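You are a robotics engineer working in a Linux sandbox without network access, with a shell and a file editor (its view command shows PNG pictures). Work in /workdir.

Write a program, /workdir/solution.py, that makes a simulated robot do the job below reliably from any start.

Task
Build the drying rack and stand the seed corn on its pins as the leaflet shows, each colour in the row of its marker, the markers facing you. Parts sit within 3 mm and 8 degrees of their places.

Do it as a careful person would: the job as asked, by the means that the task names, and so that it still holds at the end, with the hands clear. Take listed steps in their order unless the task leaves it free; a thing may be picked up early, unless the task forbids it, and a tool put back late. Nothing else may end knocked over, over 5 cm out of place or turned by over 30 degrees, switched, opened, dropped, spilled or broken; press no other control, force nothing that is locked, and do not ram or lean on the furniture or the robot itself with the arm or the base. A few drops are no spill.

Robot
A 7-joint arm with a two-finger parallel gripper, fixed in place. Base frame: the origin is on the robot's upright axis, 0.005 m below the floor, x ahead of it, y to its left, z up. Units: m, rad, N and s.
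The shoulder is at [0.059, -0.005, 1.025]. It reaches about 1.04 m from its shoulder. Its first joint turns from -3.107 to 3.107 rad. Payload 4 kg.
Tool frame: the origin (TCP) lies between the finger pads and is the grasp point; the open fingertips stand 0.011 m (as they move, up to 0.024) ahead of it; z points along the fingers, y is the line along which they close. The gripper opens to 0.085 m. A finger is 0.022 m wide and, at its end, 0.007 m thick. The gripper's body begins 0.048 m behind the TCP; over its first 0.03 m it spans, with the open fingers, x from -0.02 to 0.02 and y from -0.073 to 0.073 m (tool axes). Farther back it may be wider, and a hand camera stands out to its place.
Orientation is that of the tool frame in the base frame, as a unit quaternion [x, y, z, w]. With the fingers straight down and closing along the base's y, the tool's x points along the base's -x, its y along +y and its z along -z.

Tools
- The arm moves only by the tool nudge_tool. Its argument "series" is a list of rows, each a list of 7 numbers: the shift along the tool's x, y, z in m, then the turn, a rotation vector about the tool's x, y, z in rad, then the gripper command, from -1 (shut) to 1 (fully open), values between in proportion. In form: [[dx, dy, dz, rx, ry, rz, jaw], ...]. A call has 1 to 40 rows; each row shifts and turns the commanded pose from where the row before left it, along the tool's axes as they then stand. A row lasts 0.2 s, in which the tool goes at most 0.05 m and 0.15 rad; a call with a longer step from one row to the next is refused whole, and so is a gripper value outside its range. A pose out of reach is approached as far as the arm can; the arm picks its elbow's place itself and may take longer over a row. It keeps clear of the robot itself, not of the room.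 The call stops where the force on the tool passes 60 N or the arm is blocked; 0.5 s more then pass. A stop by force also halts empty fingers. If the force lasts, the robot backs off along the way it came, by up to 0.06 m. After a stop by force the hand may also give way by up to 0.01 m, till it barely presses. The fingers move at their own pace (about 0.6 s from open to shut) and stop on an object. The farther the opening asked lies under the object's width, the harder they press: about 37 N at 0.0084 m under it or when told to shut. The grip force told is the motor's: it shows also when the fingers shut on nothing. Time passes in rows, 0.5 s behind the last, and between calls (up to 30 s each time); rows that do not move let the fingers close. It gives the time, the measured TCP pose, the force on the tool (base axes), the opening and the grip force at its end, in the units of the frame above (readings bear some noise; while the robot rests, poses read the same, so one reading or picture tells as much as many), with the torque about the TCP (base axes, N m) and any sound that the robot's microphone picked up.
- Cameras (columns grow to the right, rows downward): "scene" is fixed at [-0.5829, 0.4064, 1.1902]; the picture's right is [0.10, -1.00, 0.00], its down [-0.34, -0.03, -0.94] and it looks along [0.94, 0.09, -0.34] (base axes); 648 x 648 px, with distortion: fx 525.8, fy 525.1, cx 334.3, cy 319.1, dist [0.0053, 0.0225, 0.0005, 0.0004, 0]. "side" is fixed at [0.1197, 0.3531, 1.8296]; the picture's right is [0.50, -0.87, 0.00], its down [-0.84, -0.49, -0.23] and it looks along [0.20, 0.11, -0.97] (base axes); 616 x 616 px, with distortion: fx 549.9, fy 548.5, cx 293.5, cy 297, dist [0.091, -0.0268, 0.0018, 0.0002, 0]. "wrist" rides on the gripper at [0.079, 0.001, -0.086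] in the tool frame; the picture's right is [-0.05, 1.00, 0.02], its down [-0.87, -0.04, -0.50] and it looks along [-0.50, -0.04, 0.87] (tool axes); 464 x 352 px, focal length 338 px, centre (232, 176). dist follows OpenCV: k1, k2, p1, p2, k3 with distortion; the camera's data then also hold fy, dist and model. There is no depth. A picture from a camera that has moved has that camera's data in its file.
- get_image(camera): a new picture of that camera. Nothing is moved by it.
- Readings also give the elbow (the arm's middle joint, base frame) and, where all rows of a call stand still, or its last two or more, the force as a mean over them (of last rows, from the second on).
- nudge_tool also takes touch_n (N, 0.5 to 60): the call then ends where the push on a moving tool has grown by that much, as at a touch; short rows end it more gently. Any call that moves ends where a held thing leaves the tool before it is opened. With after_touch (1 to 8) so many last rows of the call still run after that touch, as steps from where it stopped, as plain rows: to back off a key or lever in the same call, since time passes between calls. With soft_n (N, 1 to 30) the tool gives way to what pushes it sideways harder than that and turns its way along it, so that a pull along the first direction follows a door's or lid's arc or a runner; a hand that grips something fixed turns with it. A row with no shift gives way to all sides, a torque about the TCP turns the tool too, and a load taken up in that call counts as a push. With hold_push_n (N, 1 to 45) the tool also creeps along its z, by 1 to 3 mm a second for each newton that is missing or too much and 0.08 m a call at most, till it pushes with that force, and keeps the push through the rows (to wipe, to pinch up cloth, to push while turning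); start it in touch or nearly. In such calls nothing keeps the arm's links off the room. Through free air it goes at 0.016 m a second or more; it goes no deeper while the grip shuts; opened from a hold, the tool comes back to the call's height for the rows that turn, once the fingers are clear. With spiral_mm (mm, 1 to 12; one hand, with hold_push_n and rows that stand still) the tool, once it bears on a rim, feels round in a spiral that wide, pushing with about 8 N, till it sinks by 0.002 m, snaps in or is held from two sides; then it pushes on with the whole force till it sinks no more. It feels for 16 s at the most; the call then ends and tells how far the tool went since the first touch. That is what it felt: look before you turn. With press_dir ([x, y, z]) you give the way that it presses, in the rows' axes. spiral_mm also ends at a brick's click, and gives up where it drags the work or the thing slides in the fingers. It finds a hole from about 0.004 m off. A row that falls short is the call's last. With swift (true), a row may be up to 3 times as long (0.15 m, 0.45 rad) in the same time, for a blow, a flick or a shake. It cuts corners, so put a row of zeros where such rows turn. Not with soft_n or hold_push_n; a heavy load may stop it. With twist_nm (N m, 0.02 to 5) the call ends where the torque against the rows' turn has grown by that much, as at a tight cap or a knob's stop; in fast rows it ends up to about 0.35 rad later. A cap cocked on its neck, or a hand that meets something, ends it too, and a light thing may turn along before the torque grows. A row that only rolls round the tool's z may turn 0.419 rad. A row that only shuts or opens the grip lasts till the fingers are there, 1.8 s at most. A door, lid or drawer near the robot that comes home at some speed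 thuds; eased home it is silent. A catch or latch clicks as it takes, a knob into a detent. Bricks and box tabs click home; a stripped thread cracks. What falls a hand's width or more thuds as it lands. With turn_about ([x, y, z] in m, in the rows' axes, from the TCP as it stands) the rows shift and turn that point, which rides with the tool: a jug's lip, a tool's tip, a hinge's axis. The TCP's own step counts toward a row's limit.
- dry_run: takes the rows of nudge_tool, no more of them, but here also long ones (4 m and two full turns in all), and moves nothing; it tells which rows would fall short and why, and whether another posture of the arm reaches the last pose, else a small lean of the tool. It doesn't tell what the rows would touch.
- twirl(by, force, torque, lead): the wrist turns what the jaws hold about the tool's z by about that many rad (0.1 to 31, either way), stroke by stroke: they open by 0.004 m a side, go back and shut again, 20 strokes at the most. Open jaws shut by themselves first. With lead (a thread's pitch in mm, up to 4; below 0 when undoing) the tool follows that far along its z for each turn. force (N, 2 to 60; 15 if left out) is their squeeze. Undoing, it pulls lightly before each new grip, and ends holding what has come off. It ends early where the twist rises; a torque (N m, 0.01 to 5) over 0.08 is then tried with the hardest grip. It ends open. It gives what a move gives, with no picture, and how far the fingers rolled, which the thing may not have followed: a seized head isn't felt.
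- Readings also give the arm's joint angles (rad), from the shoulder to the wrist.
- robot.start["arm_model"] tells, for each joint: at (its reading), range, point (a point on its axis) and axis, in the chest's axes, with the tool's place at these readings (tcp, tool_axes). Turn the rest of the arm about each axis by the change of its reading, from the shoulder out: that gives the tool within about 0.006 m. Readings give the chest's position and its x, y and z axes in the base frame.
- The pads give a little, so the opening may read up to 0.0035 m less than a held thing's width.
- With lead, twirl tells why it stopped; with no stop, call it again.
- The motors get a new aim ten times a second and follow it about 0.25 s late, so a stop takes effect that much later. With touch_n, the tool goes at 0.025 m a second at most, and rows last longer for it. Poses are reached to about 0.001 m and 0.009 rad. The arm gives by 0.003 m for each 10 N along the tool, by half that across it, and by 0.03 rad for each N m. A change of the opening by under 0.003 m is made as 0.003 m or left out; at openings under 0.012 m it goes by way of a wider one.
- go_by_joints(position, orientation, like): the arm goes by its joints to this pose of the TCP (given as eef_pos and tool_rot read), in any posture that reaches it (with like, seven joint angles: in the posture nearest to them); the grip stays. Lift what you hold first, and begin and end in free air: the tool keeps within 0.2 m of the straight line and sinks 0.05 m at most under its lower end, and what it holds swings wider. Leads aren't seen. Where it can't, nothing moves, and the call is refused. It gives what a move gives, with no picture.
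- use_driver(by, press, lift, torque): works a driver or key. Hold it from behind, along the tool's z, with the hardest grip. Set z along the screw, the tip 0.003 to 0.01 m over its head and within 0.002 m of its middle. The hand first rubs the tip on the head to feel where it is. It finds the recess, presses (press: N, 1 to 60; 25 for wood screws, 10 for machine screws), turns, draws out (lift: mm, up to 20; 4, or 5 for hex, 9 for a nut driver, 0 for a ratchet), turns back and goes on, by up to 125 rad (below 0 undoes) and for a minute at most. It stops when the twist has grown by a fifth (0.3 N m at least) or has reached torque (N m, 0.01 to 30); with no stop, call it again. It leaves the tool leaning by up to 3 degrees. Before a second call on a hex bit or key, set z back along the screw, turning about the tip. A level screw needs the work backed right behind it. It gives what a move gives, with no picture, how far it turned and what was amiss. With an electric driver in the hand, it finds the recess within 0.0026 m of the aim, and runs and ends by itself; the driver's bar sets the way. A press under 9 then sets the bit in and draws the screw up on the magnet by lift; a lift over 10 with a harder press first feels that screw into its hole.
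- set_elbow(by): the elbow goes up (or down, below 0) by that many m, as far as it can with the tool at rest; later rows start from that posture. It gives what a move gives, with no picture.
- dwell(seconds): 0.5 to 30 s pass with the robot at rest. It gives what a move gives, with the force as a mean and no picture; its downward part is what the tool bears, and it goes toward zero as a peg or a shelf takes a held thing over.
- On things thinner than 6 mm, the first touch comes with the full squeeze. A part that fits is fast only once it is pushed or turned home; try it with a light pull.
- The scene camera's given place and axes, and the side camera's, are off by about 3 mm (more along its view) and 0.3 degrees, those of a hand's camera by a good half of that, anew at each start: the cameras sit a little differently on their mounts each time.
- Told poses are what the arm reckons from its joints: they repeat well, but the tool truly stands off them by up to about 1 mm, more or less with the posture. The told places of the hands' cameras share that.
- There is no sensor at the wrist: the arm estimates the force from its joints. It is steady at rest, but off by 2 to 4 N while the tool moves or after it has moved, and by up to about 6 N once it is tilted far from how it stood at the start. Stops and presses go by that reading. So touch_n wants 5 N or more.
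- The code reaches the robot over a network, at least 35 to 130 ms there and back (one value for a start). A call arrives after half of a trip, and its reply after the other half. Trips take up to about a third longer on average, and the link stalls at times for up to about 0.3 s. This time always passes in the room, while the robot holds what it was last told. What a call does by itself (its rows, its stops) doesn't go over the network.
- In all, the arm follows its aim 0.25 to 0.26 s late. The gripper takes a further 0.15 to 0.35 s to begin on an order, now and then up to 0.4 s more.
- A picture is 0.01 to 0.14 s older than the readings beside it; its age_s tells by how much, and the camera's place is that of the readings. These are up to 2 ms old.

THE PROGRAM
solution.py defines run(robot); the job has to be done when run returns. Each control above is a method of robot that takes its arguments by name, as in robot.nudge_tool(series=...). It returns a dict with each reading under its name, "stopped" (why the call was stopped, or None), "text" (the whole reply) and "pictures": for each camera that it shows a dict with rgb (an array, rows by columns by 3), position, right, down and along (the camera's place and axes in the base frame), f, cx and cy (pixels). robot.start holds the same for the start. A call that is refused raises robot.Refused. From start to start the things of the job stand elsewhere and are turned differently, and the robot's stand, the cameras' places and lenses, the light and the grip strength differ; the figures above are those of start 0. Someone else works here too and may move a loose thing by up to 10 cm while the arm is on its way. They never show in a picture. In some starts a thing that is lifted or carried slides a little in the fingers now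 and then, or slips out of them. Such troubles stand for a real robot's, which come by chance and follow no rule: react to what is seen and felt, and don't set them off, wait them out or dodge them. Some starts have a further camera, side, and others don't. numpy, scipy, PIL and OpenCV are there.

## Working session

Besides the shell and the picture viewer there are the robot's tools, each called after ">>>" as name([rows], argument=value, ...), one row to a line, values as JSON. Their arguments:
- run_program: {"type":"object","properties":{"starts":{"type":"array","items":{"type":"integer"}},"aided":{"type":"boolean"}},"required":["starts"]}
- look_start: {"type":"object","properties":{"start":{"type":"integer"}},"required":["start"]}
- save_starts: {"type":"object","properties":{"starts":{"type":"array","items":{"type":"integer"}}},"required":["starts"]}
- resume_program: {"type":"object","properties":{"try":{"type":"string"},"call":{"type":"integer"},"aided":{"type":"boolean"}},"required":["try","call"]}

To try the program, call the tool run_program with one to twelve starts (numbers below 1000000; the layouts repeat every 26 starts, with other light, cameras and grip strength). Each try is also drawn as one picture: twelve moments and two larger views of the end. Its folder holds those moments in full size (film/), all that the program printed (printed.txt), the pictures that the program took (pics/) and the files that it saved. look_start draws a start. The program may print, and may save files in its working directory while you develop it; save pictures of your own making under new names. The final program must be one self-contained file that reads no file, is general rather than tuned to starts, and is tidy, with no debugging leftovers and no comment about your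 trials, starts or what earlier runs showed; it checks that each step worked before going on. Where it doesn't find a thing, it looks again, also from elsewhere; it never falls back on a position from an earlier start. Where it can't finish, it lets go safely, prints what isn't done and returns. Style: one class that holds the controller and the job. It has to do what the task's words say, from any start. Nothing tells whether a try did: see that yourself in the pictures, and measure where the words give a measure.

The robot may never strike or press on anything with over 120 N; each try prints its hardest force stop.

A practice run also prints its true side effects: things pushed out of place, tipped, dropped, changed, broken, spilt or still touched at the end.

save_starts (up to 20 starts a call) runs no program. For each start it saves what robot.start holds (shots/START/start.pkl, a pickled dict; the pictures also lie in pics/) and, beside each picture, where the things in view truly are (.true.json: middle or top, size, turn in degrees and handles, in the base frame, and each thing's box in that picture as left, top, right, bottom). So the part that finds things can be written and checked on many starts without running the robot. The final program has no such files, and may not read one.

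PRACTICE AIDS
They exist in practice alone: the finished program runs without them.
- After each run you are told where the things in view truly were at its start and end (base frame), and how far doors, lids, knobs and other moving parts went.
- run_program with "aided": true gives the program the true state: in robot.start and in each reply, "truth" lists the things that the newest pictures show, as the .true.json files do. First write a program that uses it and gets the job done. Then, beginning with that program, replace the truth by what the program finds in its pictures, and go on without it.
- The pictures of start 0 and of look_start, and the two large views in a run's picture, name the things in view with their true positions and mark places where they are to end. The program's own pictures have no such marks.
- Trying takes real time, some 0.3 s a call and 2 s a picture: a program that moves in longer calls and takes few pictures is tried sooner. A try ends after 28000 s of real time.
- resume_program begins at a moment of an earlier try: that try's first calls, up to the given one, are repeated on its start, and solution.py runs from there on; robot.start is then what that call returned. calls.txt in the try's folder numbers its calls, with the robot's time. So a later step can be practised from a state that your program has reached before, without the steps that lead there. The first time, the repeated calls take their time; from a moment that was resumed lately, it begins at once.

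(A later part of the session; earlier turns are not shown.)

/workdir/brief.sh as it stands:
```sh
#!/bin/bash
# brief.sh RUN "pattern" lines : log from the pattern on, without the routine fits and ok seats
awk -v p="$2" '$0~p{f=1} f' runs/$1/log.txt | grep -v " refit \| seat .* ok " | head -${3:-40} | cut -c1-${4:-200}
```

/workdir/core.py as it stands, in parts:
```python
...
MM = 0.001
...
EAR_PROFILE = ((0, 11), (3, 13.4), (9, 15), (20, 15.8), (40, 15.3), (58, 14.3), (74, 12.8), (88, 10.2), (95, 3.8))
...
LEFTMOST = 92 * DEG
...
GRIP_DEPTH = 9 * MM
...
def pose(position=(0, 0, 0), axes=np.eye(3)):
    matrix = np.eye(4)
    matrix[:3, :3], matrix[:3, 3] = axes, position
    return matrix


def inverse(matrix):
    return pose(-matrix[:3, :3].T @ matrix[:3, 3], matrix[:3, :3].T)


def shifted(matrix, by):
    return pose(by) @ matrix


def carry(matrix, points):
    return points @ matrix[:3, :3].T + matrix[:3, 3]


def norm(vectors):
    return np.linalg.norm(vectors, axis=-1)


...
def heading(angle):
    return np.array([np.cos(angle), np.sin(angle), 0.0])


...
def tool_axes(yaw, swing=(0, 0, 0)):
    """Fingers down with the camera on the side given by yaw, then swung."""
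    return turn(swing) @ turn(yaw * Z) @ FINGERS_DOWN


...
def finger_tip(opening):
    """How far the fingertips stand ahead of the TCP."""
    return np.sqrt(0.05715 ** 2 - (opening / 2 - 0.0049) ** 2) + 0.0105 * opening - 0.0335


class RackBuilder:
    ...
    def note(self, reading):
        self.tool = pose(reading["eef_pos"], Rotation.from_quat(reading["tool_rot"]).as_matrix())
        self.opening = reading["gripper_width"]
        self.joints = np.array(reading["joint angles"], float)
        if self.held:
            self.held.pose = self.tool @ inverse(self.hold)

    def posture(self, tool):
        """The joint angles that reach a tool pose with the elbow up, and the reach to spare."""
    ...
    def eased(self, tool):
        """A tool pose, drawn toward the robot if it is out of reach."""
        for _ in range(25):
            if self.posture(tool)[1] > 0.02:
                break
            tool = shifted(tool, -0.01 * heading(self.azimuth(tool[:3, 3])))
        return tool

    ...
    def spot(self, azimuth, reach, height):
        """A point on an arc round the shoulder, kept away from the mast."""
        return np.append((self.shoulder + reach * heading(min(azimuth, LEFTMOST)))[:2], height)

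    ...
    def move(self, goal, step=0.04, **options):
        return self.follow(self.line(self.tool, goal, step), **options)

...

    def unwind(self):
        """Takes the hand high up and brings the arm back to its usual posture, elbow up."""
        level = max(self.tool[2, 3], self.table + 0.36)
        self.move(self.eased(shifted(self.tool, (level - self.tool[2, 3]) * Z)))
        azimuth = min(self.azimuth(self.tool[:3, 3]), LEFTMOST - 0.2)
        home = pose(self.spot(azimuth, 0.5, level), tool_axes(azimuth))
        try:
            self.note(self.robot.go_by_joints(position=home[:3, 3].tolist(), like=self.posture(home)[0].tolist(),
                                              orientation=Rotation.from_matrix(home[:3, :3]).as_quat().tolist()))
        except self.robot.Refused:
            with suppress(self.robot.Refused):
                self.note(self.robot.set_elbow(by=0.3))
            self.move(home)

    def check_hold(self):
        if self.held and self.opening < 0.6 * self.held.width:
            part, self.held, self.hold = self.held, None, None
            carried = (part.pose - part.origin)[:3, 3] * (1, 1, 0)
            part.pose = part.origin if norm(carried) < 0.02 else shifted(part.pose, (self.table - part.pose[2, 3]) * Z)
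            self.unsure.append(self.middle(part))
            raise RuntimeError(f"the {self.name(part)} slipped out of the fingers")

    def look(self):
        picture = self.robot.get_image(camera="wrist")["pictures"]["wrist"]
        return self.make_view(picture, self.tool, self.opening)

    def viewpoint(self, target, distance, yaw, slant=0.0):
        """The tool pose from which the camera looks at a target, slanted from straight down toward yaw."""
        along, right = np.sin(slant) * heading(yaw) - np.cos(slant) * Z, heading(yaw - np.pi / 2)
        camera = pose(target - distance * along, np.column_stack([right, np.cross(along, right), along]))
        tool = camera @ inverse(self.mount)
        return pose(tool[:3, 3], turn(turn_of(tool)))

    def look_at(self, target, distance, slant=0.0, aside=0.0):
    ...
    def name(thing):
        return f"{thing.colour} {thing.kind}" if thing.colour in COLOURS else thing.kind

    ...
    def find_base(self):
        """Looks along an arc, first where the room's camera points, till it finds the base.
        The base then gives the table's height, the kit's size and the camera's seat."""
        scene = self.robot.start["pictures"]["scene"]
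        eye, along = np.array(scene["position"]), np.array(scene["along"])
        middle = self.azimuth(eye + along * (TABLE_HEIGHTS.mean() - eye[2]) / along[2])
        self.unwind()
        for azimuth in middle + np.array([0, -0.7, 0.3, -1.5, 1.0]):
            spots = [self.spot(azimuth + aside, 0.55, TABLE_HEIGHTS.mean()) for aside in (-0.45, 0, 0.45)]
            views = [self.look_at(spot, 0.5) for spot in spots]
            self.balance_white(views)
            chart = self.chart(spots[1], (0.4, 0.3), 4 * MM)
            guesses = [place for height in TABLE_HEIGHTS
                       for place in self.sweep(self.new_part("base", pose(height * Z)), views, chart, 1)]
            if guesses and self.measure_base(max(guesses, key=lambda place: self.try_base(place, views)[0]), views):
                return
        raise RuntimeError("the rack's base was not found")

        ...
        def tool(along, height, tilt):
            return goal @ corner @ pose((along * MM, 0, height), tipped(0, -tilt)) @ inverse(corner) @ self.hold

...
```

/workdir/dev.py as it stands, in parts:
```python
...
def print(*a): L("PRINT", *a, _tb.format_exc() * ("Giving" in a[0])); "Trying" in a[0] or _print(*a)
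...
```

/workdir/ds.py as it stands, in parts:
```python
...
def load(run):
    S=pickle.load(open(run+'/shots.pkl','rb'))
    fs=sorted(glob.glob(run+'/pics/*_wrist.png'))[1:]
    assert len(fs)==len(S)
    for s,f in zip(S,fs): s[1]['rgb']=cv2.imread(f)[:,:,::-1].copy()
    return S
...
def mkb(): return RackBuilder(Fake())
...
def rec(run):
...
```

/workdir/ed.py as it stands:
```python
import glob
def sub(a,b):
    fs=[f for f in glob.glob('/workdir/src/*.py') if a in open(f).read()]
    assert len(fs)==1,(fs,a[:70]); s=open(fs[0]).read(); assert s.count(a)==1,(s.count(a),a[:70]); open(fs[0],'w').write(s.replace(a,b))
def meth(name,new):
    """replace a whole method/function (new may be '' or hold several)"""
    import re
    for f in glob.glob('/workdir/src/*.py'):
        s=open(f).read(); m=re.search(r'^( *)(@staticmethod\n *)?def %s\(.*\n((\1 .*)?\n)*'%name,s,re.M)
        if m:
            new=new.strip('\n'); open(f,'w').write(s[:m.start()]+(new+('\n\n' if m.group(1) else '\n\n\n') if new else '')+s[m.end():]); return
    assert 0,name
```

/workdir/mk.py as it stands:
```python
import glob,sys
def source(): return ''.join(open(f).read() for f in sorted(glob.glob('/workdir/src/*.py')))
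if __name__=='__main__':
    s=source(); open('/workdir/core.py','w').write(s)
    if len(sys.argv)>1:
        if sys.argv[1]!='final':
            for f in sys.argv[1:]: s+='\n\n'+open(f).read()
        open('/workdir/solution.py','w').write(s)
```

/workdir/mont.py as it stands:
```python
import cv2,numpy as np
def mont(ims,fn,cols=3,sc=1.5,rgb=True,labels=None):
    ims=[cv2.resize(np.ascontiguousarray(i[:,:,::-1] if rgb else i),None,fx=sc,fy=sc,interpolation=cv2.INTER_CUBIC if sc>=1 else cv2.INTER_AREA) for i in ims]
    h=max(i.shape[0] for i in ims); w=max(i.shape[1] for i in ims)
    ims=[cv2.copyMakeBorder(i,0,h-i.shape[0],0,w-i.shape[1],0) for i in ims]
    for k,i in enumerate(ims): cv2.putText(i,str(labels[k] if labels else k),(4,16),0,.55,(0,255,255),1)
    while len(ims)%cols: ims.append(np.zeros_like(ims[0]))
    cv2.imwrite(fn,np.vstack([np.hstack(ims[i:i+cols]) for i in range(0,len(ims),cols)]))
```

```bash
cd /workdir && for r in runs/024_*; do echo == $r; grep "CROSS\|DIRECT\|JOINTS\|rolled\|risen\|blocked\|Trace" $r/log.txt | cut -c1-170 | cut -d' ' -f3-; done
```

```text
== runs/024_start2044
CROSS True [-0.61  0.61 -0.04  1.6  -1.07  0.96  0.19] [ 1.7   0.52 -0.08  1.78  1.26  0.83 -2.26] [ 1.76  0.51  0.    1.8   1.24  0.79 -2.26]
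DIRECT True [-0.78  0.63 -0.3   1.59  2.22 -0.84 -3.05] [-0.58  0.61  0.    1.6  -1.09  0.97  0.19]
 rolled [-0.07  0.73  0.86  1.62  1.67 -1.42 -3.06]
 risen [ 0.01  0.8   1.04  1.62  1.59 -1.54 -3.06]
 JOINTS ok 0.5 0 [-0.22  0.46 -0.03  1.08  0.01  1.61 -0.01]
CROSS True [ 1.6   0.49 -0.24  1.85  1.33  0.91 -2.53] [-0.87  0.61 -0.43  1.67 -0.87  0.78 -1.7 ] [-0.6   0.56  0.    1.69 -1.11  0.96 -1.54]
DIRECT True [ 1.31  0.58 -0.69  1.84 -1.67 -1.14  0.56] [ 1.78  0.47  0.    1.86  1.25  0.8  -2.49]
 risen [ 1.23  0.42 -0.79  1.64 -1.89 -1.22  0.93]
 JOINTS ok 0.5 0 [1.4  0.46 0.   1.07 0.   1.61 0.  ]
CROSS True [ 1.67  0.58 -0.2   1.68  1.19  1.07 -0.13] [-1.13  0.58 -0.77  1.91 -0.86  0.44  1.3 ] [-0.59  0.44  0.    1.93 -1.29  0.78  1.6 ]
DIRECT True [ 1.3   0.73 -0.83  1.67 -1.68 -1.41  2.92] [ 1.81  0.56  0.    1.68  1.1   0.98 -0.08]
 rolled [ 1.23  0.8  -0.99  1.66 -1.61 -1.53  3.06]
 risen [ 1.19  0.86 -1.1   1.66 -1.55 -1.62  3.06]
 JOINTS ok 0.5 0 [ 1.39  0.46 -0.01  1.07  0.01  1.61 -0.  ]
CROSS True [-0.29  0.51  0.46  1.85 -1.33  1.09  1.17] [ 1.69  0.5  -0.15  1.8   1.24  0.93  0.63] [1.8  0.5  0.   1.82 1.19 0.87 0.65]
DIRECT True [-1.12  0.61 -0.75  1.82  2.4  -0.58 -2.37] [-0.61  0.49  0.    1.83 -1.18  0.89  1.09]
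 risen [-1.1   0.41 -0.7   1.62  2.47 -0.88 -2.64]
 JOINTS ok 0.5 0 [-0.21  0.45 -0.02  1.08  0.01  1.6  -0.01]
CROSS True [-0.66  0.44  0.03  1.92 -1.14  0.99  0.02] [ 1.69  0.52 -0.09  1.77  1.27  0.82 -1.49] [ 1.75  0.52  0.    1.77  1.23  0.79 -1.46]
DIRECT True [-0.41  0.45  0.37  1.93  1.91 -1.12 -3.06] [-0.68  0.44  0.    1.92 -1.14  0.98  0.01]
 rolled [ 0.13  0.75  1.29  1.95  1.66 -1.69 -3.06]
 risen [ 0.17  0.87  1.47  1.95  1.59 -1.87 -3.06]
 JOINTS ok 0.5 0 [-0.19  0.46  0.02  1.08 -0.01  1.6   0.01]
CROSS True [ 1.38  0.63 -0.67  1.74  1.39  1.26  1.07] [-1.32  0.77 -1.16  1.89 -0.07  0.34  1.67] [-0.6   0.45  0.    1.9  -1.25  0.82  2.64]
DIRECT False [ 1.7   0.41  0.79  2.11 -1.21 -0.13  3.06] [1.81 0.53 0.   1.75 1.13 0.95 1.19]
 rolled [ 1.71  0.41  0.8   2.11 -1.21 -0.12  3.08]
 risen [ 1.71  0.41  0.8   2.11 -1.21 -0.12  3.08]
 JOINTS ok 0.5 0 [ 0.87  0.46  0.01  1.08 -0.    1.6   0.  ]
== runs/024_start69
CROSS True [-0.91  0.61 -0.48  1.66 -0.83  0.77 -0.24] [ 1.47  0.54 -0.43  1.79  1.37  1.   -0.06] [1.77 0.49 0.   1.8  1.22 0.81 0.  ]
DIRECT True [-0.05  0.69  0.88  1.7   1.69 -1.4  -3.06] [-0.6   0.56  0.    1.68 -1.11  0.96 -0.06]
 rolled [ 0.02  0.74  1.03  1.7   1.62 -1.51 -3.06]
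 risen [ 0.04  0.76  1.08  1.7   1.6  -1.55 -3.06]
 JOINTS ok 0.5 0 [-0.2   0.46  0.    1.07 -0.    1.61  0.  ]
CROSS True [ 1.5   0.62 -0.41  1.64  1.32  1.07 -0.2 ] [-1.26  0.69 -0.98  1.84 -0.47  0.5   0.82] [-0.63  0.45  0.    1.87 -1.19  0.89  1.38]
DIRECT True [ 1.73  0.58 -0.03  1.65 -1.98 -0.89  3.01] [ 1.76  0.57  0.    1.66  1.14  0.88 -0.12]
 rolled [ 1.25  0.74 -0.84  1.63 -1.62 -1.32  3.06]
 risen [ 1.19  0.8  -0.98  1.63 -1.55 -1.42  3.06]
 JOINTS ok 0.5 0 [ 1.37  0.46 -0.04  1.06  0.02  1.62 -0.01]
CROSS True [ 1.68  0.52 -0.09  1.76  1.28  0.81 -2.87] [-1.19  0.73 -0.93  1.7  -0.41  0.64 -0.46] [-0.62  0.53  0.    1.72 -1.1   0.99  0.05]
DIRECT True [ 1.48  0.56 -0.39  1.74 -1.77 -0.95  0.24] [ 1.74  0.52  0.    1.76  1.23  0.77 -2.84]
 risen [ 1.41  0.41 -0.47  1.54 -2.   -1.08  0.61]
 JOINTS ok 0.5 0 [ 1.38  0.46 -0.02  1.06  0.01  1.62 -0.01]
CROSS True [ 1.57  0.45 -0.24  1.9   1.41  0.8   1.23] [-0.69  0.62 -0.13  1.57 -0.96  1.02  1.11] [-0.61  0.61  0.    1.58 -1.03  1.07  1.16]
DIRECT True [ 1.07  0.68 -1.03  1.89  1.64  1.25  1.2 ] [1.74 0.43 0.   1.91 1.33 0.7  1.26]
CROSS True [-0.22  0.64  0.56  1.62 -1.35  1.21 -0.74] [ 1.57  0.41 -0.37  2.01  1.33  0.99 -1.42] [ 1.86  0.37  0.    2.02  1.25  0.86 -1.37]
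DIRECT True [-1.24  1.19 -1.54  1.57  0.81  0.73 -2.26] [-0.57  0.6   0.    1.61 -1.1   0.93 -0.84]
CROSS True [ 0.99  1.16 -1.65  1.9   1.92  1.97 -3.06] [-1.26  1.62 -2.18  1.85  1.36  1.3   0.46] [-0.67  0.45  0.    1.87 -1.11  1.    2.48]
DIRECT True [ 0.98  1.13 -1.63  1.88  1.89  1.94 -3.06] [ 1.78  0.43  0.    1.92  1.28  0.77 -3.07]
== runs/024_start75
   >> nudge_tool {} stops so far: 1 / stopped in row 2: the arm was blocked (arm near the robot's body); the commanded pose is now the measured one
CROSS True [ 1.7   0.54 -0.15  1.79  1.24  0.97 -2.19] [-1.21  0.99 -1.26  1.66  0.48  0.46  1.45] [-0.55  0.59  0.    1.68 -1.2   0.83  2.75]
DIRECT True [ 1.71  0.54 -0.14  1.79 -1.91 -0.97  0.96] [ 1.81  0.53  0.    1.79  1.18  0.91 -2.15]
   >> nudge_tool {} stops so far: 2 / stopped in row 4: the arm was blocked (arm near the robot's body); the commanded pose is now the measured one
 risen [ 1.66  0.46 -0.21  1.71 -1.99 -1.06  1.12]
 JOINTS ok 0.5 0 [ 1.39  0.46 -0.02  1.11  0.    1.57 -0.  ]
CROSS True [-0.16  0.61  0.65  1.77 -1.43  1.18 -0.94] [1.78 0.62 0.04 1.64 1.14 0.87 0.39] [1.76 0.61 0.   1.65 1.16 0.88 0.37]
DIRECT True [-1.29  1.1  -1.44  1.73  0.77  0.56 -2.6 ] [-0.58  0.55  0.    1.76 -1.2   0.86 -1.03]
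CROSS True [-0.65  0.58 -0.15  1.73 -1.17  0.72  0.14] [ 1.51  0.63 -0.44  1.67  1.32  1.15  1.86] [1.79 0.59 0.   1.69 1.13 0.94 1.94]
DIRECT True [-0.71  0.59 -0.25  1.71  2.05 -0.68 -3.06] [-0.55  0.57  0.    1.72 -1.23  0.79  0.16]
 rolled [-0.14  0.62  0.61  1.73  1.69 -1.09 -3.06]
 risen [ 0.01  0.69  0.88  1.74  1.59 -1.26 -3.06]
 JOINTS ok 0.5 0 [-0.2   0.46  0.    1.12 -0.    1.57  0.01]
CROSS True [-0.52  0.59  0.04  1.69 -1.23  0.84 -0.74] [ 1.72  0.54 -0.13  1.77  1.21  0.97 -2.18] [ 1.81  0.54  0.    1.77  1.17  0.91 -2.17]
DIRECT True [-1.23  1.3  -1.66  1.66  1.17  0.76 -2.56] [-0.55  0.59  0.    1.68 -1.2   0.82 -0.76]
CROSS True [ 1.63  0.57 -0.25  1.75  1.27  1.02 -1.98] [-1.19  0.89 -1.13  1.69  0.13  0.42  0.64] [-0.56  0.58  0.    1.71 -1.2   0.83  1.66]
DIRECT True [ 1.71  0.55 -0.13  1.76 -1.92 -0.96  1.19] [ 1.8   0.55  0.    1.76  1.17  0.9  -1.94]
   >> nudge_tool {} stops so far: 3 / stopped in row 3: the arm was blocked (arm near the robot's body); the commanded pose is now the measured one
 risen [ 1.68  0.48 -0.17  1.71 -1.98 -1.02  1.3 ]
 JOINTS ok 0.5 0 [ 1.37  0.46 -0.05  1.11  0.02  1.57 -0.01]
CROSS True [-0.41  0.5   0.18  1.87 -1.42  0.78  1.95] [1.88 0.68 0.16 1.49 0.95 0.99 1.18] [1.78 0.69 0.   1.49 1.04 1.05 1.12]
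DIRECT True [ 0.06  0.63  0.89  1.88  1.55 -1.16 -1.18] [-0.53  0.5   0.    1.86 -1.35  0.7   1.91]
 risen [ 0.15  0.45  0.99  1.69  1.81 -1.19 -1.54]
 JOINTS ok 0.5 0 [-0.2   0.46 -0.    1.11  0.    1.57  0.  ]
== runs/024_start76
CROSS True [ 1.6   0.54 -0.27  1.76  1.29  0.98 -0.67] [-1.3   0.87 -1.2   1.77  0.12  0.45  2.06] [-0.6   0.51  0.    1.79 -1.18  0.89  3.1 ]
DIRECT True [ 1.67  0.53 -0.17  1.77 -1.89 -0.95  2.49] [ 1.79  0.52  0.    1.77  1.18  0.87 -0.61]
 risen [ 1.57  0.39 -0.3   1.57 -2.06 -1.13  2.83]
 JOINTS ok 0.65 0.6 [ 1.39  0.4  -0.01  1.02  0.    1.12  0.  ]
CROSS True [-0.11  0.48  0.63  1.95 -1.48  1.    0.41] [ 1.72  0.58 -0.15  1.66  1.14  1.09  1.3 ] [1.82 0.58 0.   1.66 1.07 1.03 1.34]
DIRECT True [-0.96  0.5  -0.55  1.91  2.06 -0.5  -2.96] [-0.57  0.44  0.    1.93 -1.33  0.73  0.34]
 rolled [-0.18  0.46  0.53  1.94  1.7  -0.96 -3.06]
 risen [ 0.12  0.57  1.01  1.95  1.59 -1.22 -3.06]
 JOINTS ok 0.5 0 [-0.23  0.46 -0.03  1.08  0.01  1.6  -0.01]
CROSS True [-0.76  0.62 -0.24  1.61 -0.94  0.95  0.89] [ 1.69  0.54 -0.03  1.75  1.29  0.72 -0.72] [ 1.72  0.53  0.    1.76  1.27  0.71 -0.72]
DIRECT True [-1.02  0.71 -0.68  1.59  2.54 -0.78 -2.48] [-0.61  0.6   0.    1.62 -1.06  1.04  0.96]
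 risen [-1.    0.56 -0.64  1.4   2.56 -1.04 -2.69]
 JOINTS ok 0.5 0 [-0.22  0.46 -0.03  1.08  0.01  1.6  -0.01]
CROSS True [ 1.56  0.49 -0.45  1.9   1.26  1.17 -2.71] [-1.15  0.76 -1.    1.74 -0.21  0.36 -0.88] [-0.54  0.53  0.    1.76 -1.24  0.77 -0.1 ]
DIRECT True [ 1.61  0.48 -0.37  1.91 -1.9  -1.14  0.43] [ 1.88  0.45  0.    1.91  1.13  0.99 -2.63]
 risen [ 1.51  0.32 -0.49  1.7  -2.06 -1.3   0.79]
 JOINTS ok 0.5 0 [ 1.38  0.46 -0.04  1.08  0.01  1.6  -0.01]
CROSS True [ 1.62  0.49 -0.24  1.87  1.34  0.91 -0.11] [-0.5   0.57  0.15  1.69 -1.18  1.02 -1.31] [-0.6   0.57  0.    1.68 -1.11  0.96 -1.35]
DIRECT True [ 1.66  0.49 -0.18  1.87 -1.83 -0.89  3.05] [ 1.79  0.47  0.    1.87  1.25  0.81 -0.06]
 rolled [ 1.24  0.62 -0.81  1.85 -1.63 -1.21  3.06]
 risen [ 1.15  0.7  -0.99  1.84 -1.57 -1.34  3.07]
 JOINTS ok 0.5 0 [ 1.39  0.46 -0.02  1.08  0.01  1.61 -0.01]
CROSS True [-0.23  0.48  0.68  1.98 -1.26  1.31  1.45] [ 1.71  0.54 -0.01  1.74  1.26  0.73  0.77] [1.72 0.54 0.   1.75 1.26 0.73 0.77]
DIRECT True [-1.27  0.56 -0.79  1.94  2.4  -0.72 -2.11] [-0.72  0.42  0.    1.96 -1.1   1.02  1.32]
 risen [-1.32  0.35 -0.81  1.73  2.44 -1.03 -2.37]
 JOINTS ok 0.5 0 [-0.21  0.46 -0.02  1.08  0.01  1.6   0.  ]
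```

```bash
cd /workdir && cat > e.py <<'EOF'
from ed import *
meth('unwind','''
    def unwind(self):
        self.move(self.eased(shifted(self.tool, max(0, self.table + 0.36 - self.tool[2, 3]) * Z)))
        self.take_posture()

    def take_posture(self):
        """Brings the arm from free air to its usual posture, elbow up and hand high."""
        azimuth = min(self.azimuth(self.tool[:3, 3]), LEFTMOST - 0.2)
        outward = heading(azimuth - np.pi / 2)
        homes = [pose(self.spot(azimuth, reach, self.table + height), tool_axes(azimuth, lean * outward))
                 for reach, height, lean in ((0.5, 0.36, 0), (0.65, 0.46, 0.6))]
        for home in homes:
            with suppress(self.robot.Refused):
                self.note(self.robot.go_by_joints(position=home[:3, 3].tolist(), like=self.posture(home)[0].tolist(),
                                                  orientation=Rotation.from_matrix(home[:3, :3]).as_quat().tolist()))
                return
        with suppress(self.robot.Refused):
            self.note(self.robot.set_elbow(by=0.3))
        self.move(homes[0])
''')
sub('''/ along[2])
        self.unwind()
''','''/ along[2])
        self.take_posture()
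''')
EOF
python3 e.py; python3 mk.py; ./brief.sh 023_start2047 "FILL 5" 400 215 | grep -v "fitted\|>> nudge_tool {[^}]*} stops\|UNWIND\|go_by" | head -130
```

```text
223 369s === FILL 5 red marker try 1 s#19
230 379s pick s#20 red marker [620.1 -96.3 741.4 | yaw 34.64 tilt 0.02] sure 0.87 cost 0.5 gap 7/13 lean 10/10 strain 0.0/0.0 [ 3.  0. 56.]
239 393s   held w 7.6 36.1
241 398s   hold f#623 v70 foot [-0.3  0.1  0.4] rot 0.3 TRUE[-0.   0.2 -1.6] t0 -> TRUE[-0.2  0.2 -1.2] t0
244 403s   lower short 1.1 xy [-0.2  0.6] F [-0.2, 0.0, 0.9] 
252 416s === FILL 6 yellow marker try 1 s#21
260 426s pick s#22 yellow marker [563.1 -154.5 733.4 | yaw 112.90 tilt 0.00] sure 0.85 cost 0.0 gap 40/10 lean 0/0 strain 0.0/0.0 [ 0.  0. 52.]
269 439s   held w 7.6 35.4
272 446s   hold f#637 v77 foot [-0.2  0.1  0.3] rot 0.3 TRUE[ 0.  -0.3 -1.2] t0 -> TRUE[-0.1 -0.2 -0.8] t0
275 452s   lower short 2.3 xy [-0.7  0.2] F [-0.7, -0.8, 1.7] 
283 463s   seat rail NOT SEATED [-0.4 0.0 1.6 | yaw 0.09 tilt 0.81] f#640 v79 0.92
283 463s === FILL 2 rail try 2 s#23
291 470s === FILL 7 blue marker try 1 s#24
299 485s pick s#25 blue marker [479.7 63.8 746.4 | yaw -135.19 tilt 100.99] sure 0.81 cost 8.2 gap 7/10 lean 4/4 strain 0.3/0.0 [ 0. 16.  7.]
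308 507s   held w 17.2 36.0
311 513s   hold f#658 v87 foot [ 0.3  0.1 -0.1] rot 0.3 TRUE[-0.2  0.1 -0.7] t101 -> TRUE[ 0.1  0.2 -0.9] t101
314 518s   lower short -0.2 xy [-0.3  0.2] F [-0.1, -0.9, 1.6] 
317 522s === FILL 7 blue marker try 2 s#26
324 532s pick s#27 blue marker [354.2 501.6 754.4 | yaw -120.45 tilt 100.99] sure 0.87 cost 3.4 gap 10/40 lean 51/50 strain 0.3/0.0 [ 0. 20. 42.]
333 548s   held w 40.3 35.5
334 551s    >> nudge_tool {} stopped in row 14: the held thing left the tool; the commanded pose is now the measured one
338 563s PRINT Trying again: the blue marker slipped out of the fingers. 
351 582s hunt s#28 marker blue 1 v92-97 ['0.86L'] 
355 594s === FILL 7 blue marker try 3 s#29
363 603s pick s#30 blue marker [341.8 470.6 754.5 | yaw -67.04 tilt 101.00] sure 0.85 cost 4.2 gap 10/40 lean 51/50 strain 1.0/0.0 [ 0. 20. 42.]
372 619s   held w 40.3 35.8
373 621s    >> nudge_tool {} stopped in row 6: the held thing left the tool; the commanded pose is now the measured one
373 621s PRINT Trying again: the blue marker slipped out of the fingers. 
385 637s === FILL 7 blue marker try 4 s#31
393 645s pick s#32 blue marker [341.0 452.9 754.5 | yaw -77.97 tilt 101.00] sure 0.85 cost 3.9 gap 10/40 lean 51/50 strain 0.8/0.0 [ 0. 20. 42.]
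402 660s   held w 40.3 35.5
403 662s    >> nudge_tool {} stopped in row 8: the held thing left the tool; the commanded pose is now the measured one
403 662s PRINT Trying again: the blue marker slipped out of the fingers. 
417 679s hunt s#33 marker blue 1 v113-118 ['0.85L'] 
421 691s === FILL 7 blue marker try 5 s#34
429 707s pick s#35 blue marker [338.7 445.7 752.7 | yaw -51.53 tilt 98.60] sure 0.84 cost 8.0 gap 12/30 lean 23/4 strain 0.0/0.0 [ 0. 23. 31.]
438 727s   held w 40.3 35.5
441 731s   hold f#895 v125 foot [-0.3 -0.1  1. ] rot 0.5 TRUE[ 1.1 -0.1 -1.3] t101 -> TRUE[ 0.8 -0.2 -0.6] t101
444 736s   lower short 0.6 xy [-0.2 -0.2] F [-1.6, 0.3, 2.4] 
447 740s === FILL 7 blue marker try 6 s#36
454 750s pick s#37 blue marker [362.4 511.2 754.6 | yaw -102.74 tilt 100.99] sure 0.87 cost 3.4 gap 10/40 lean 51/50 strain 0.3/0.0 [ 0. 20. 42.]
463 765s   held w 40.3 35.6
466 772s   hold f#901 v130 foot [-0.3  0.2 -0.6] rot 0.2 TRUE[-0.7 -0.1 -0.3] t0 -> TRUE[-0.9  0.1 -0.9] t0
469 777s   lower short 0.4 xy [-0.   0.9] F [-2.3, -0.7, 4.5] 
472 781s === FILL 7 blue marker try 7 s#38
479 791s pick s#39 blue marker [338.6 517.5 741.8 | yaw 77.36 tilt 0.05] sure 0.85 cost 0.0 gap 40/10 lean 0/0 strain 0.0/0.0 [ 0.  0. 52.]
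488 804s   held w 7.6 35.8
490 806s   hold f#907 v135 foot [-0.2  0.1  0. ] rot 0.3 TRUE[ 0.  -0.1 -0.2] t0 -> TRUE[-0.1 -0.  -0.2] t0
493 812s   lower short 2.3 xy [0. 0.] F [-1.8, -1.3, 1.2] 
501 824s === FILL 8 red ear try 1 s#40
509 834s pick s#41 red ear [513.3 -1.3 741.5 | yaw -58.18 tilt 0.04] sure 0.88 cost 0.0 gap 10/22 lean 0/0 strain 0.0/0.0 [ 0.  0. 57.]
518 852s   held w 30.4 35.5
520 859s   hold f#922 v142 foot [0. 0. 0.] rot 0.0  -> 
523 865s   lower short 0.4 xy [-0.5  0.5] F [-1.5, -0.1, 0.0] 
531 877s === FILL 9 red ear try 1 s#42
545 894s pick s#43 red ear [630.9 68.3 741.4 | yaw -58.18 tilt 0.01] sure 0.82 cost 0.0 gap 19/22 lean 0/0 strain 0.0/0.0 [ 0.  0. 57.]
554 912s   held w 30.0 35.3
556 918s   hold f#952 v152 foot [0. 0. 0.] rot 0.0  -> 
559 924s   lower short 0.8 xy [0.1 0.4] F [-0.9, -1.4, 0.6] 
567 936s === FILL 10 red ear try 1 s#44
575 947s pick s#45 red ear [574.8 -39.6 741.5 | yaw -58.18 tilt 0.03] sure 0.90 cost 0.0 gap 40/22 lean 0/0 strain 0.0/0.0 [ 0.  0. 57.]
584 963s   held w 30.4 36.2
586 966s   hold f#967 v159 foot [0. 0. 0.] rot 0.0 TRUE[-0.5  0.1 -0.1] t0 -> TRUE[-0.5  0.1 -0.1] t0
589 972s   lower short 1.0 xy [-0.7 -0.8] F [-1.1, -1.0, 1.5] 
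597 984s === FILL 11 yellow ear try 1 s#46
604 995s pick s#47 yellow ear [685.6 42.3 741.3 | yaw -58.18 tilt 0.02] sure 0.90 cost 0.0 gap 10/11 lean 0/0 strain 0.0/0.0 [ 0.  0. 57.]
613 1012s   held w 29.6 35.4
616 1017s   hold f#989 v166 foot [0. 0. 0.] rot 0.0 TRUE[-0.1 -0.4 -0.7] t0 -> TRUE[-0.1 -0.4 -0.7] t0
619 1022s   lower short 1.9 xy [ 0.5 -0.2] F [-1.7, 0.0, 1.6] 
627 1033s === FILL 12 yellow ear try 1 s#48
634 1044s pick s#49 yellow ear [720.8 188.6 733.6 | yaw -58.18 tilt 0.06] sure 0.83 cost 0.2 gap 21/9 lean 10/10 strain 0.0/0.0 [ 1. -2. 56.]
643 1060s   held w 30.4 36.0
646 1065s   hold f#1006 v173 foot [0. 0. 0.] rot 0.0 TRUE[ 0.3 -0.2 -0.3] t0 -> TRUE[ 0.3 -0.2 -0.3] t0
649 1070s   lower short 0.8 xy [-0.2  0.6] F [-1.0, -0.3, 1.0] 
657 1080s === FILL 13 yellow ear try 1 s#50
665 1093s pick s#51 yellow ear [812.3 24.8 733.5 | yaw -58.18 tilt 0.03] sure 0.80 cost 0.5 gap 11/15 lean 20/20 strain 0.0/0.0 [-4. -2. 56.]
674 1108s   held w 30.4 35.8
677 1114s   hold f#1024 v180 foot [0. 0. 0.] rot 0.0 TRUE[ 1.   0.2 -0.1] t1 -> TRUE[ 1.   0.2 -0.1] t1
680 1120s   lower short 2.7 xy [ 0.5 -0.1] F [-2.1, -1.9, 0.8] JAM
688 1130s === FILL 14 blue ear try 1 s#52
696 1140s pick s#53 blue ear [535.3 56.8 741.5 | yaw -58.18 tilt 0.07] sure 0.82 cost 0.0 gap 40/11 lean 0/0 strain 0.0/0.0 [ 0.  0. 57.]
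705 1158s   held w 26.0 35.7
708 1162s   hold f#1039 v187 foot [0. 0. 0.] rot 0.0 TRUE[ 0.2 -0.3 25.4] t1 -> TRUE[ 0.2 -0.3 25.4] t1
711 1166s   lower short 25.9 xy [0. 0.] F [-2.5, 0.4, 1.7] JAM
713 1167s   hold f#1041 v188 foot [0. 0. 0.] rot 0.0 TRUE[-0.1 -0.9 24.8] t1 -> TRUE[-0.1 -0.9 24.8] t1
716 1171s   lower short 25.7 xy [ 0.  -0.9] F [-2.2, -1.5, 2.8] JAM
717 1172s PRINT Trying again: the blue ear did not go home. 
720 1176s   hold f#1043 v189 foot [0. 0. 0.] rot 0.0 TRUE[ 0.4 -0.2 25.1] t1 -> TRUE[ 0.4 -0.2 25.1] t1
723 1179s   lower short 25.4 xy [-0.5  0.4] F [-1.1, -1.1, 1.6] JAM
731 1190s === FILL 14 blue ear try 2 s#54
738 1200s pick s#55 blue ear [368.2 527.2 741.6 | yaw -12.06 tilt 0.02] sure 0.77 cost 0.0 gap 40/11 lean 0/0 strain 0.0/0.0 [ 0.  0. 57.]
747 1218s   held w 26.0 35.8
750 1222s   hold f#1056 v196 foot [0. 0. 0.] rot 0.0 TRUE[ 0.7  0.2 25.6] t1 -> TRUE[ 0.7  0.2 25.6] t1
753 1226s   lower short 25.4 xy [-0.2 -0.1] F [-1.5, 0.2, 3.1] JAM
755 1227s   hold f#1058 v197 foot [0. 0. 0.] rot 0.0 TRUE[ 0.9 -0.6 25.1] t0 -> TRUE[ 0.9 -0.6 25.1] t0
758 1231s   lower short 25.0 xy [1.  0.8] F [0.4, 0.3, 2.7] JAM
759 1232s PRINT Trying again: the blue ear did not go home. 
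761 1240s    >> nudge_tool {} heard: thud / stopped in row 3: the held thing left the tool; the commanded pose is now the measured one
761 1240s PRINT While setting a part down: the blue ear slipped out of the fingers. 
778 1262s hunt s#56 ear blue 1 v198-203 ['0.86L'] 
782 1270s === FILL 14 blue ear try 3 s#57
789 1280s pick s#58 blue ear [734.9 74.5 741.5 | yaw -58.18 tilt 0.03] sure 0.80 cost 0.2 gap 40/13 lean 10/10 strain 0.0/0.0 [ 1. -2. 56.]
798 1297s   held w 29.6 36.3
801 1303s   hold f#1103 v210 foot [0. 0. 0.] rot 0.0 TRUE[ 0.3  0.3 -0.3] t0 -> TRUE[ 0.3  0.3 -0.3] t0
804 1309s   lower short 0.4 xy [-0.4 -0. ] F [-1.5, -0.9, 0.9] 
812 1320s === FILL 15 blue ear try 1 s#59
820 1331s pick s#60 blue ear [256.8 455.1 758.1 | yaw -65.66 tilt 92.53] sure 0.83 cost 3.0 gap 10/15 lean 54/40 strain 0.5/0.7 [-5. 17. 53.]
829 1347s   held w 29.6 35.6
830 1351s    >> nudge_tool {} out of reach, approached as far as the arm can: row 17 (row 17: the arm would meet the robot's body; short by 0.011 m and 0.087 rad)
835 1369s   hold f#1119 v217 foot [0. 0. 0.] rot 0.0 TRUE[-1.9 -0.1  1.9] t1 -> TRUE[-1.9 -0.1  1.9] t1
838 1375s   lower short 2.8 xy [0.2 0.3] F [-1.5, 1.7, 3.0] JAM
846 1388s === FILL 16 blue ear try 1 s#61
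853 1408s pick s#62 blue ear [756.7 -43.5 749.7 | yaw 20.26 tilt 92.51] sure 0.87 cost 5.4 gap 11/12 lean 15/15 strain 0.0/0.0 [-5. 18. 42.]
862 1431s   held w 30.9 36.1
865 1434s   hold f#1136 v224 foot [0. 0. 0.] rot 0.0 TRUE[-2.5  0.4 -1.4] t93 -> TRUE[-2.5  0.4 -1.4] t93
868 1440s   lower short -0.5 xy [-0.1 -0.4] F [-2.6, 1.4, 3.3] 
871 1444s === FILL 16 blue ear try 2 s#63
878 1453s pick s#64 blue ear [643.6 30.1 757.7 | yaw 10.21 tilt 92.51] sure 0.88 cost 2.0 gap 10/11 lean 43/50 strain 0.2/0.0 [-0. 13. 51.]
887 1469s   held w 30.0 35.8
890 1478s   hold f#1139 v229 foot [0. 0. 0.] rot 0.0 TRUE[-1.7  0.3 -1.1] t0 -> TRUE[-1.7  0.3 -1.1] t0
893 1483s   lower short 1.4 xy [-0.4  1.5] F [0.0, 2.2, 2.2] 
901 1497s PRINT The rack is built and filled. 
901 1497s real 1545 cpu 175
```

```bash
cd /workdir && export OMP_NUM_THREADS=1 && cat > t_taper.py <<'EOF'
from ds import *
import re
R=[]
for r in sorted(glob.glob('runs/02[0-3]_*/rec.pkl')+glob.glob('runs/01[4-8]_*/rec.pkl')):
    try: meta,snaps=pickle.load(open(r,'rb'))
    except Exception: continue
    b=mkb()
    for s in snaps:
        if s['who']==['track_rack','insert']:
            st=pickle.loads(s['state']); h=st['held']
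            if h.kind!='ear' or h.origin[2,2]<.9: continue
            m=meta[s['views'][0]]; mid=carry(h.pose,st['shapes']['ear'].middle)
            T=[t for t in m[3] or [] if 'ear' in t['name'] and norm((t['centre']-mid)[:2])<.012]
            if not T: continue
            dz=(mid-T[0]['centre'])[2]*1e3; mm=st['mm']; hold=st['hold']
            tips=min(carry(hold,np.array([[x,0,finger_tip(st['opening'])] for x in (-.011,.011)]))[:,2])
            hs,rs=np.transpose(EAR_PROFILE[3:])*mm
            rad=np.interp(tips,hs,rs)-(h.width-st['opening'])/2
            R.append((dz,(h.width-st['opening'])*1e3,h.width*1e3,tips*1e3,(np.interp(-rad,-rs,hs)-tips)*1e3,T[0]['tilt'],r[5:-8]))
R.sort(key=lambda x:-x[0]); print(len(R))
for x in R[:22]+sorted(R[22:],key=lambda x:-x[1])[:6]: print('dz %.1f dw %.1f w %.1f tips %.0f est %.1f tilt %d %s'%x)
EOF
python3 t_taper.py; ./brief.sh 023_start2041 "FILL 2" 400 215 | grep -v "fitted\|>> nudge_tool {[^}]*} stops\|UNWIND\|go_by" | head -32; grep "seat blue marker" runs/023_start2041/log.txt | cut -c1-100
```

```text
282
dz 25.6 dw 4.0 w 30.0 tips 32 est 33.1 tilt 1 023_start2047
dz 25.4 dw 4.0 w 30.0 tips 34 est 32.2 tilt 1 023_start2047
dz 25.1 dw 4.0 w 30.0 tips 32 est 33.1 tilt 0 023_start2047
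dz 24.8 dw 4.0 w 30.0 tips 34 est 32.2 tilt 1 023_start2047
dz 5.8 dw 0.4 w 30.0 tips 31 est 7.3 tilt 1 021_start73
dz 3.0 dw 0.8 w 29.3 tips 33 est 9.8 tilt 0 015_start54
dz 2.3 dw 0.6 w 29.7 tips 33 est 8.3 tilt 0 023_start2040
dz 1.9 dw 0.0 w 29.0 tips 31 est 0.0 tilt 0 015_start58
dz 1.8 dw 0.4 w 30.0 tips 32 est 7.7 tilt 0 021_start79
dz 1.8 dw 0.0 w 29.0 tips 30 est -0.0 tilt 1 015_start58
dz 1.7 dw 0.0 w 29.2 tips 32 est 0.0 tilt 0 021_start72
dz 1.6 dw 0.0 w 28.9 tips 30 est -0.0 tilt 1 015_start57
dz 1.5 dw 0.0 w 30.5 tips 35 est 0.0 tilt 0 018_start63
dz 1.5 dw 0.0 w 28.9 tips 32 est -0.0 tilt 0 015_start57
dz 1.4 dw 0.4 w 31.6 tips 35 est 6.4 tilt 40 023_start2036
dz 1.3 dw 0.0 w 28.9 tips 31 est -0.0 tilt 1 015_start57
dz 1.3 dw 0.0 w 30.0 tips 32 est 0.0 tilt 0 023_start2037
dz 1.2 dw 0.0 w 29.4 tips 29 est -0.0 tilt 0 023_start2030
dz 1.2 dw 0.0 w 28.8 tips 31 est 0.0 tilt 1 020_start69
dz 1.2 dw 0.0 w 28.7 tips 31 est -0.0 tilt 0 015_start58
dz 1.2 dw 0.0 w 30.0 tips 33 est -0.0 tilt 0 015_start66
dz 1.1 dw 0.0 w 30.7 tips 35 est -0.0 tilt 0 023_start2037
dz -0.8 dw 0.7 w 30.1 tips 29 est 11.6 tilt 0 020_start71
dz -1.0 dw 0.6 w 30.9 tips 32 est 9.4 tilt 0 021_start81
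dz -1.0 dw 0.4 w 28.9 tips 29 est 8.0 tilt 1 023_start2046
dz 0.4 dw 0.3 w 30.4 tips 32 est 6.0 tilt 1 023_start2028
dz -0.0 dw 0.3 w 30.7 tips 35 est 5.1 tilt 0 023_start2035
dz -0.1 dw 0.3 w 29.1 tips 30 est 6.0 tilt 0 020_start69
134 247s === FILL 2 rail try 1 s#13
141 256s pick s#14 rail [113.5 583.7 755.0 | yaw 64.39 tilt 0.05] sure 0.83 cost 0.0 gap 9/18 lean 0/0 strain 0.0/0.0 [-0.  0. 27.]
150 270s   held w 16.8 22.7
152 274s   hold f#577 v46 foot [ 0.1 -0.2  0.5] rot 0.2 TRUE[-0.2  0.7 -1. ] t0 -> TRUE[-0.1  0.5 -0.4] t0
155 280s   lower short 3.5 xy [-0.2  0.4] F [1.2, 0.4, 2.3] JAM
157 282s   lower short 3.7 xy [-0.1  0.1] F [0.1, 0.7, 1.0] JAM
159 285s   lower short 3.3 xy [ 0.8 -0.4] F [1.5, -0.1, 1.0] JAM
167 298s   seat rail NOT SEATED [-0.9 -0.3 3.0 | yaw 0.05 tilt 1.31] f#579 v48 0.86
167 298s === FILL 2 rail try 2 s#15
174 306s   seat rail NOT SEATED [-0.9 -0.1 4.1 | yaw 0.17 tilt 1.18] f#596 v51 0.87
180 314s pick s#16 rail [326.4 346.8 782.9 | yaw -28.06 tilt 1.12] sure 0.86 cost 0.0 gap 21/18 lean 1/0 strain 0.0/0.0 [-0.  0. 26.]
189 331s   held w 16.8 22.3
191 332s   hold f#616 v56 foot [ 0.1 -0.1  0.2] rot 0.3 TRUE[0.2 0.1 0.4] t0 -> TRUE[ 0.2 -0.1  0.6] t0
194 338s   lower short 6.8 xy [-0.2  0.5] F [0.0, 1.5, 0.8] JAM
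196 341s   lower short 3.9 xy [0.1 0.1] F [-0.2, 1.9, 2.1] JAM
198 344s   lower short 0.7 xy [ 0.7 -0.3] F [2.3, 0.6, 1.3] 
206 357s === FILL 3 rail try 1 s#17
213 366s pick s#18 rail [194.6 556.8 755.6 | yaw 60.82 tilt 0.03] sure 0.84 cost 0.4 gap 6/27 lean 0/0 strain 0.0/0.0 [ 0.  0. 26.]
222 380s   held w 16.8 23.0
224 383s   hold f#627 v63 foot [ 0.  -0.  -0.3] rot 0.0 TRUE[-1.2  0.6 -0.4] t0 -> TRUE[-1.2  0.5 -0.7] t0
227 390s   lower short -0.1 xy [-0.5  0.3] F [0.5, 0.7, 1.4] 
235 402s === FILL 4 rail try 1 s#19
242 410s pick s#20 rail [151.4 562.2 755.6 | yaw 62.81 tilt 0.01] sure 0.82 cost 0.0 gap 9/27 lean 0/0 strain 0.0/0.0 [-0.  0. 26.]
251 424s   held w 16.8 23.0
253 428s   hold f#637 v70 foot [ 0.1 -0.   0. ] rot 0.1 TRUE[-0.3  0.  -0.4] t0 -> TRUE[-0.2 -0.  -0.3] t0
256 435s   lower short 0.7 xy [-0.   0.7] F [-0.3, 0.5, 0.9] 
264 447s === FILL 5 blue marker try 1 s#21
271 455s pick s#22 blue marker [426.7 182.4 747.8 | yaw 68.41 tilt 0.03] sure 0.84 cost 0.0 gap 10/11 lean 0/0 strain 0.0/0.0 [ 0.  0. 51.]
280 469s   held w 7.7 22.2
282 473s   hold f#656 v77 foot [-0.2 -0.1 -0.2] rot 0.4 TRUE[-0.1  0.6 -0.6] t0 -> TRUE[-0.1  0.5 -0.8] t0
285 478s   lower short 2.2 xy [-0.4 -0.5] F [-0.3, 1.7, -0.2] 
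293 490s === FILL 6 yellow marker try 1 s#23
293 490s   seat blue marker ok [0.2 -0.2 0.2 | yaw -0.59 tilt 0.57] f#661 v79 0.83
322 534s   seat blue marker NOT SEATED [-0.4 1.0 0.6 | yaw 16.34 tilt 0.84] f#678 v86 0.81
329 541s   seat blue marker NOT SEATED [-0.2 -0.2 1.7 | yaw 16.76 tilt 0.72] f#687 v89 0.82
358 583s   seat blue marker ok [0.0 0.1 1.0 | yaw -0.58 tilt 0.57] f#702 v96 0.84
388 630s   seat blue marker ok [-0.5 0.2 0.3 | yaw -0.52 tilt 0.78] f#727 v103 0.85
417 681s   seat blue marker ok [-1.0 1.4 0.4 | yaw 4.41 tilt 0.76] f#748 v110 0.84
447 732s   seat blue marker ok [-0.6 1.3 1.0 | yaw 4.41 tilt 0.69] f#770 v117 0.85
477 783s   seat blue marker ok [-0.9 1.5 0.4 | yaw 4.65 tilt 0.98] f#789 v124 0.84
508 835s   seat blue marker ok [-1.1 1.4 0.3 | yaw 4.69 tilt 0.89] f#805 v131 0.85
539 888s   seat blue marker ok [-1.0 1.4 0.7 | yaw 4.89 tilt 0.82] f#820 v138 0.85
569 944s   seat blue marker ok [-1.1 1.4 0.3 | yaw 4.58 tilt 0.86] f#836 v145 0.84
605 1004s   seat blue marker ok [-1.1 1.6 0.3 | yaw 4.62 tilt 1.04] f#857 v155 0.85
635 1060s   seat blue marker ok [-0.9 1.5 0.3 | yaw 4.35 tilt 0.77] f#873 v162 0.85
666 1111s   seat blue marker ok [-0.9 1.3 1.1 | yaw 4.32 tilt 0.79] f#890 v169 0.86
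702 1163s   seat blue marker ok [-1.2 1.5 0.2 | yaw 4.57 tilt 1.00] f#913 v179 0.85
```

```bash
cd /workdir && cat > e.py <<'EOF'
from ed import *
sub('''            raise RuntimeError(f"the {self.name(part)} slipped out of the fingers")
''','''            raise RuntimeError(f"the {self.name(part)} slipped out of the fingers")
        if self.held and self.held.kind == "ear" and self.held.origin[2, 2] > 0.9:
            self.feel_slide(self.held)

    def feel_slide(self, ear):
        """An ear tapers, so the opening tells how far it has slid down between the fingers."""
        if ear.width - self.opening > MM:
            heights, radii = np.transpose(EAR_PROFILE[3:]) * self.mm
            contact = carry(self.hold, (finger_tip(self.opening) - GRIP_DEPTH) * Z)[2]
            radius = np.interp(contact, heights, radii) - (ear.width - self.opening - 0.5 * MM) / 2
            self.hold = shifted(self.hold, (np.interp(-radius, -radii, heights) - contact) * Z)
            ear.pose, ear.width = self.tool @ inverse(self.hold), self.opening
''')
EOF
python3 e.py; python3 mk.py dev.py
```

```text
(no output)
```

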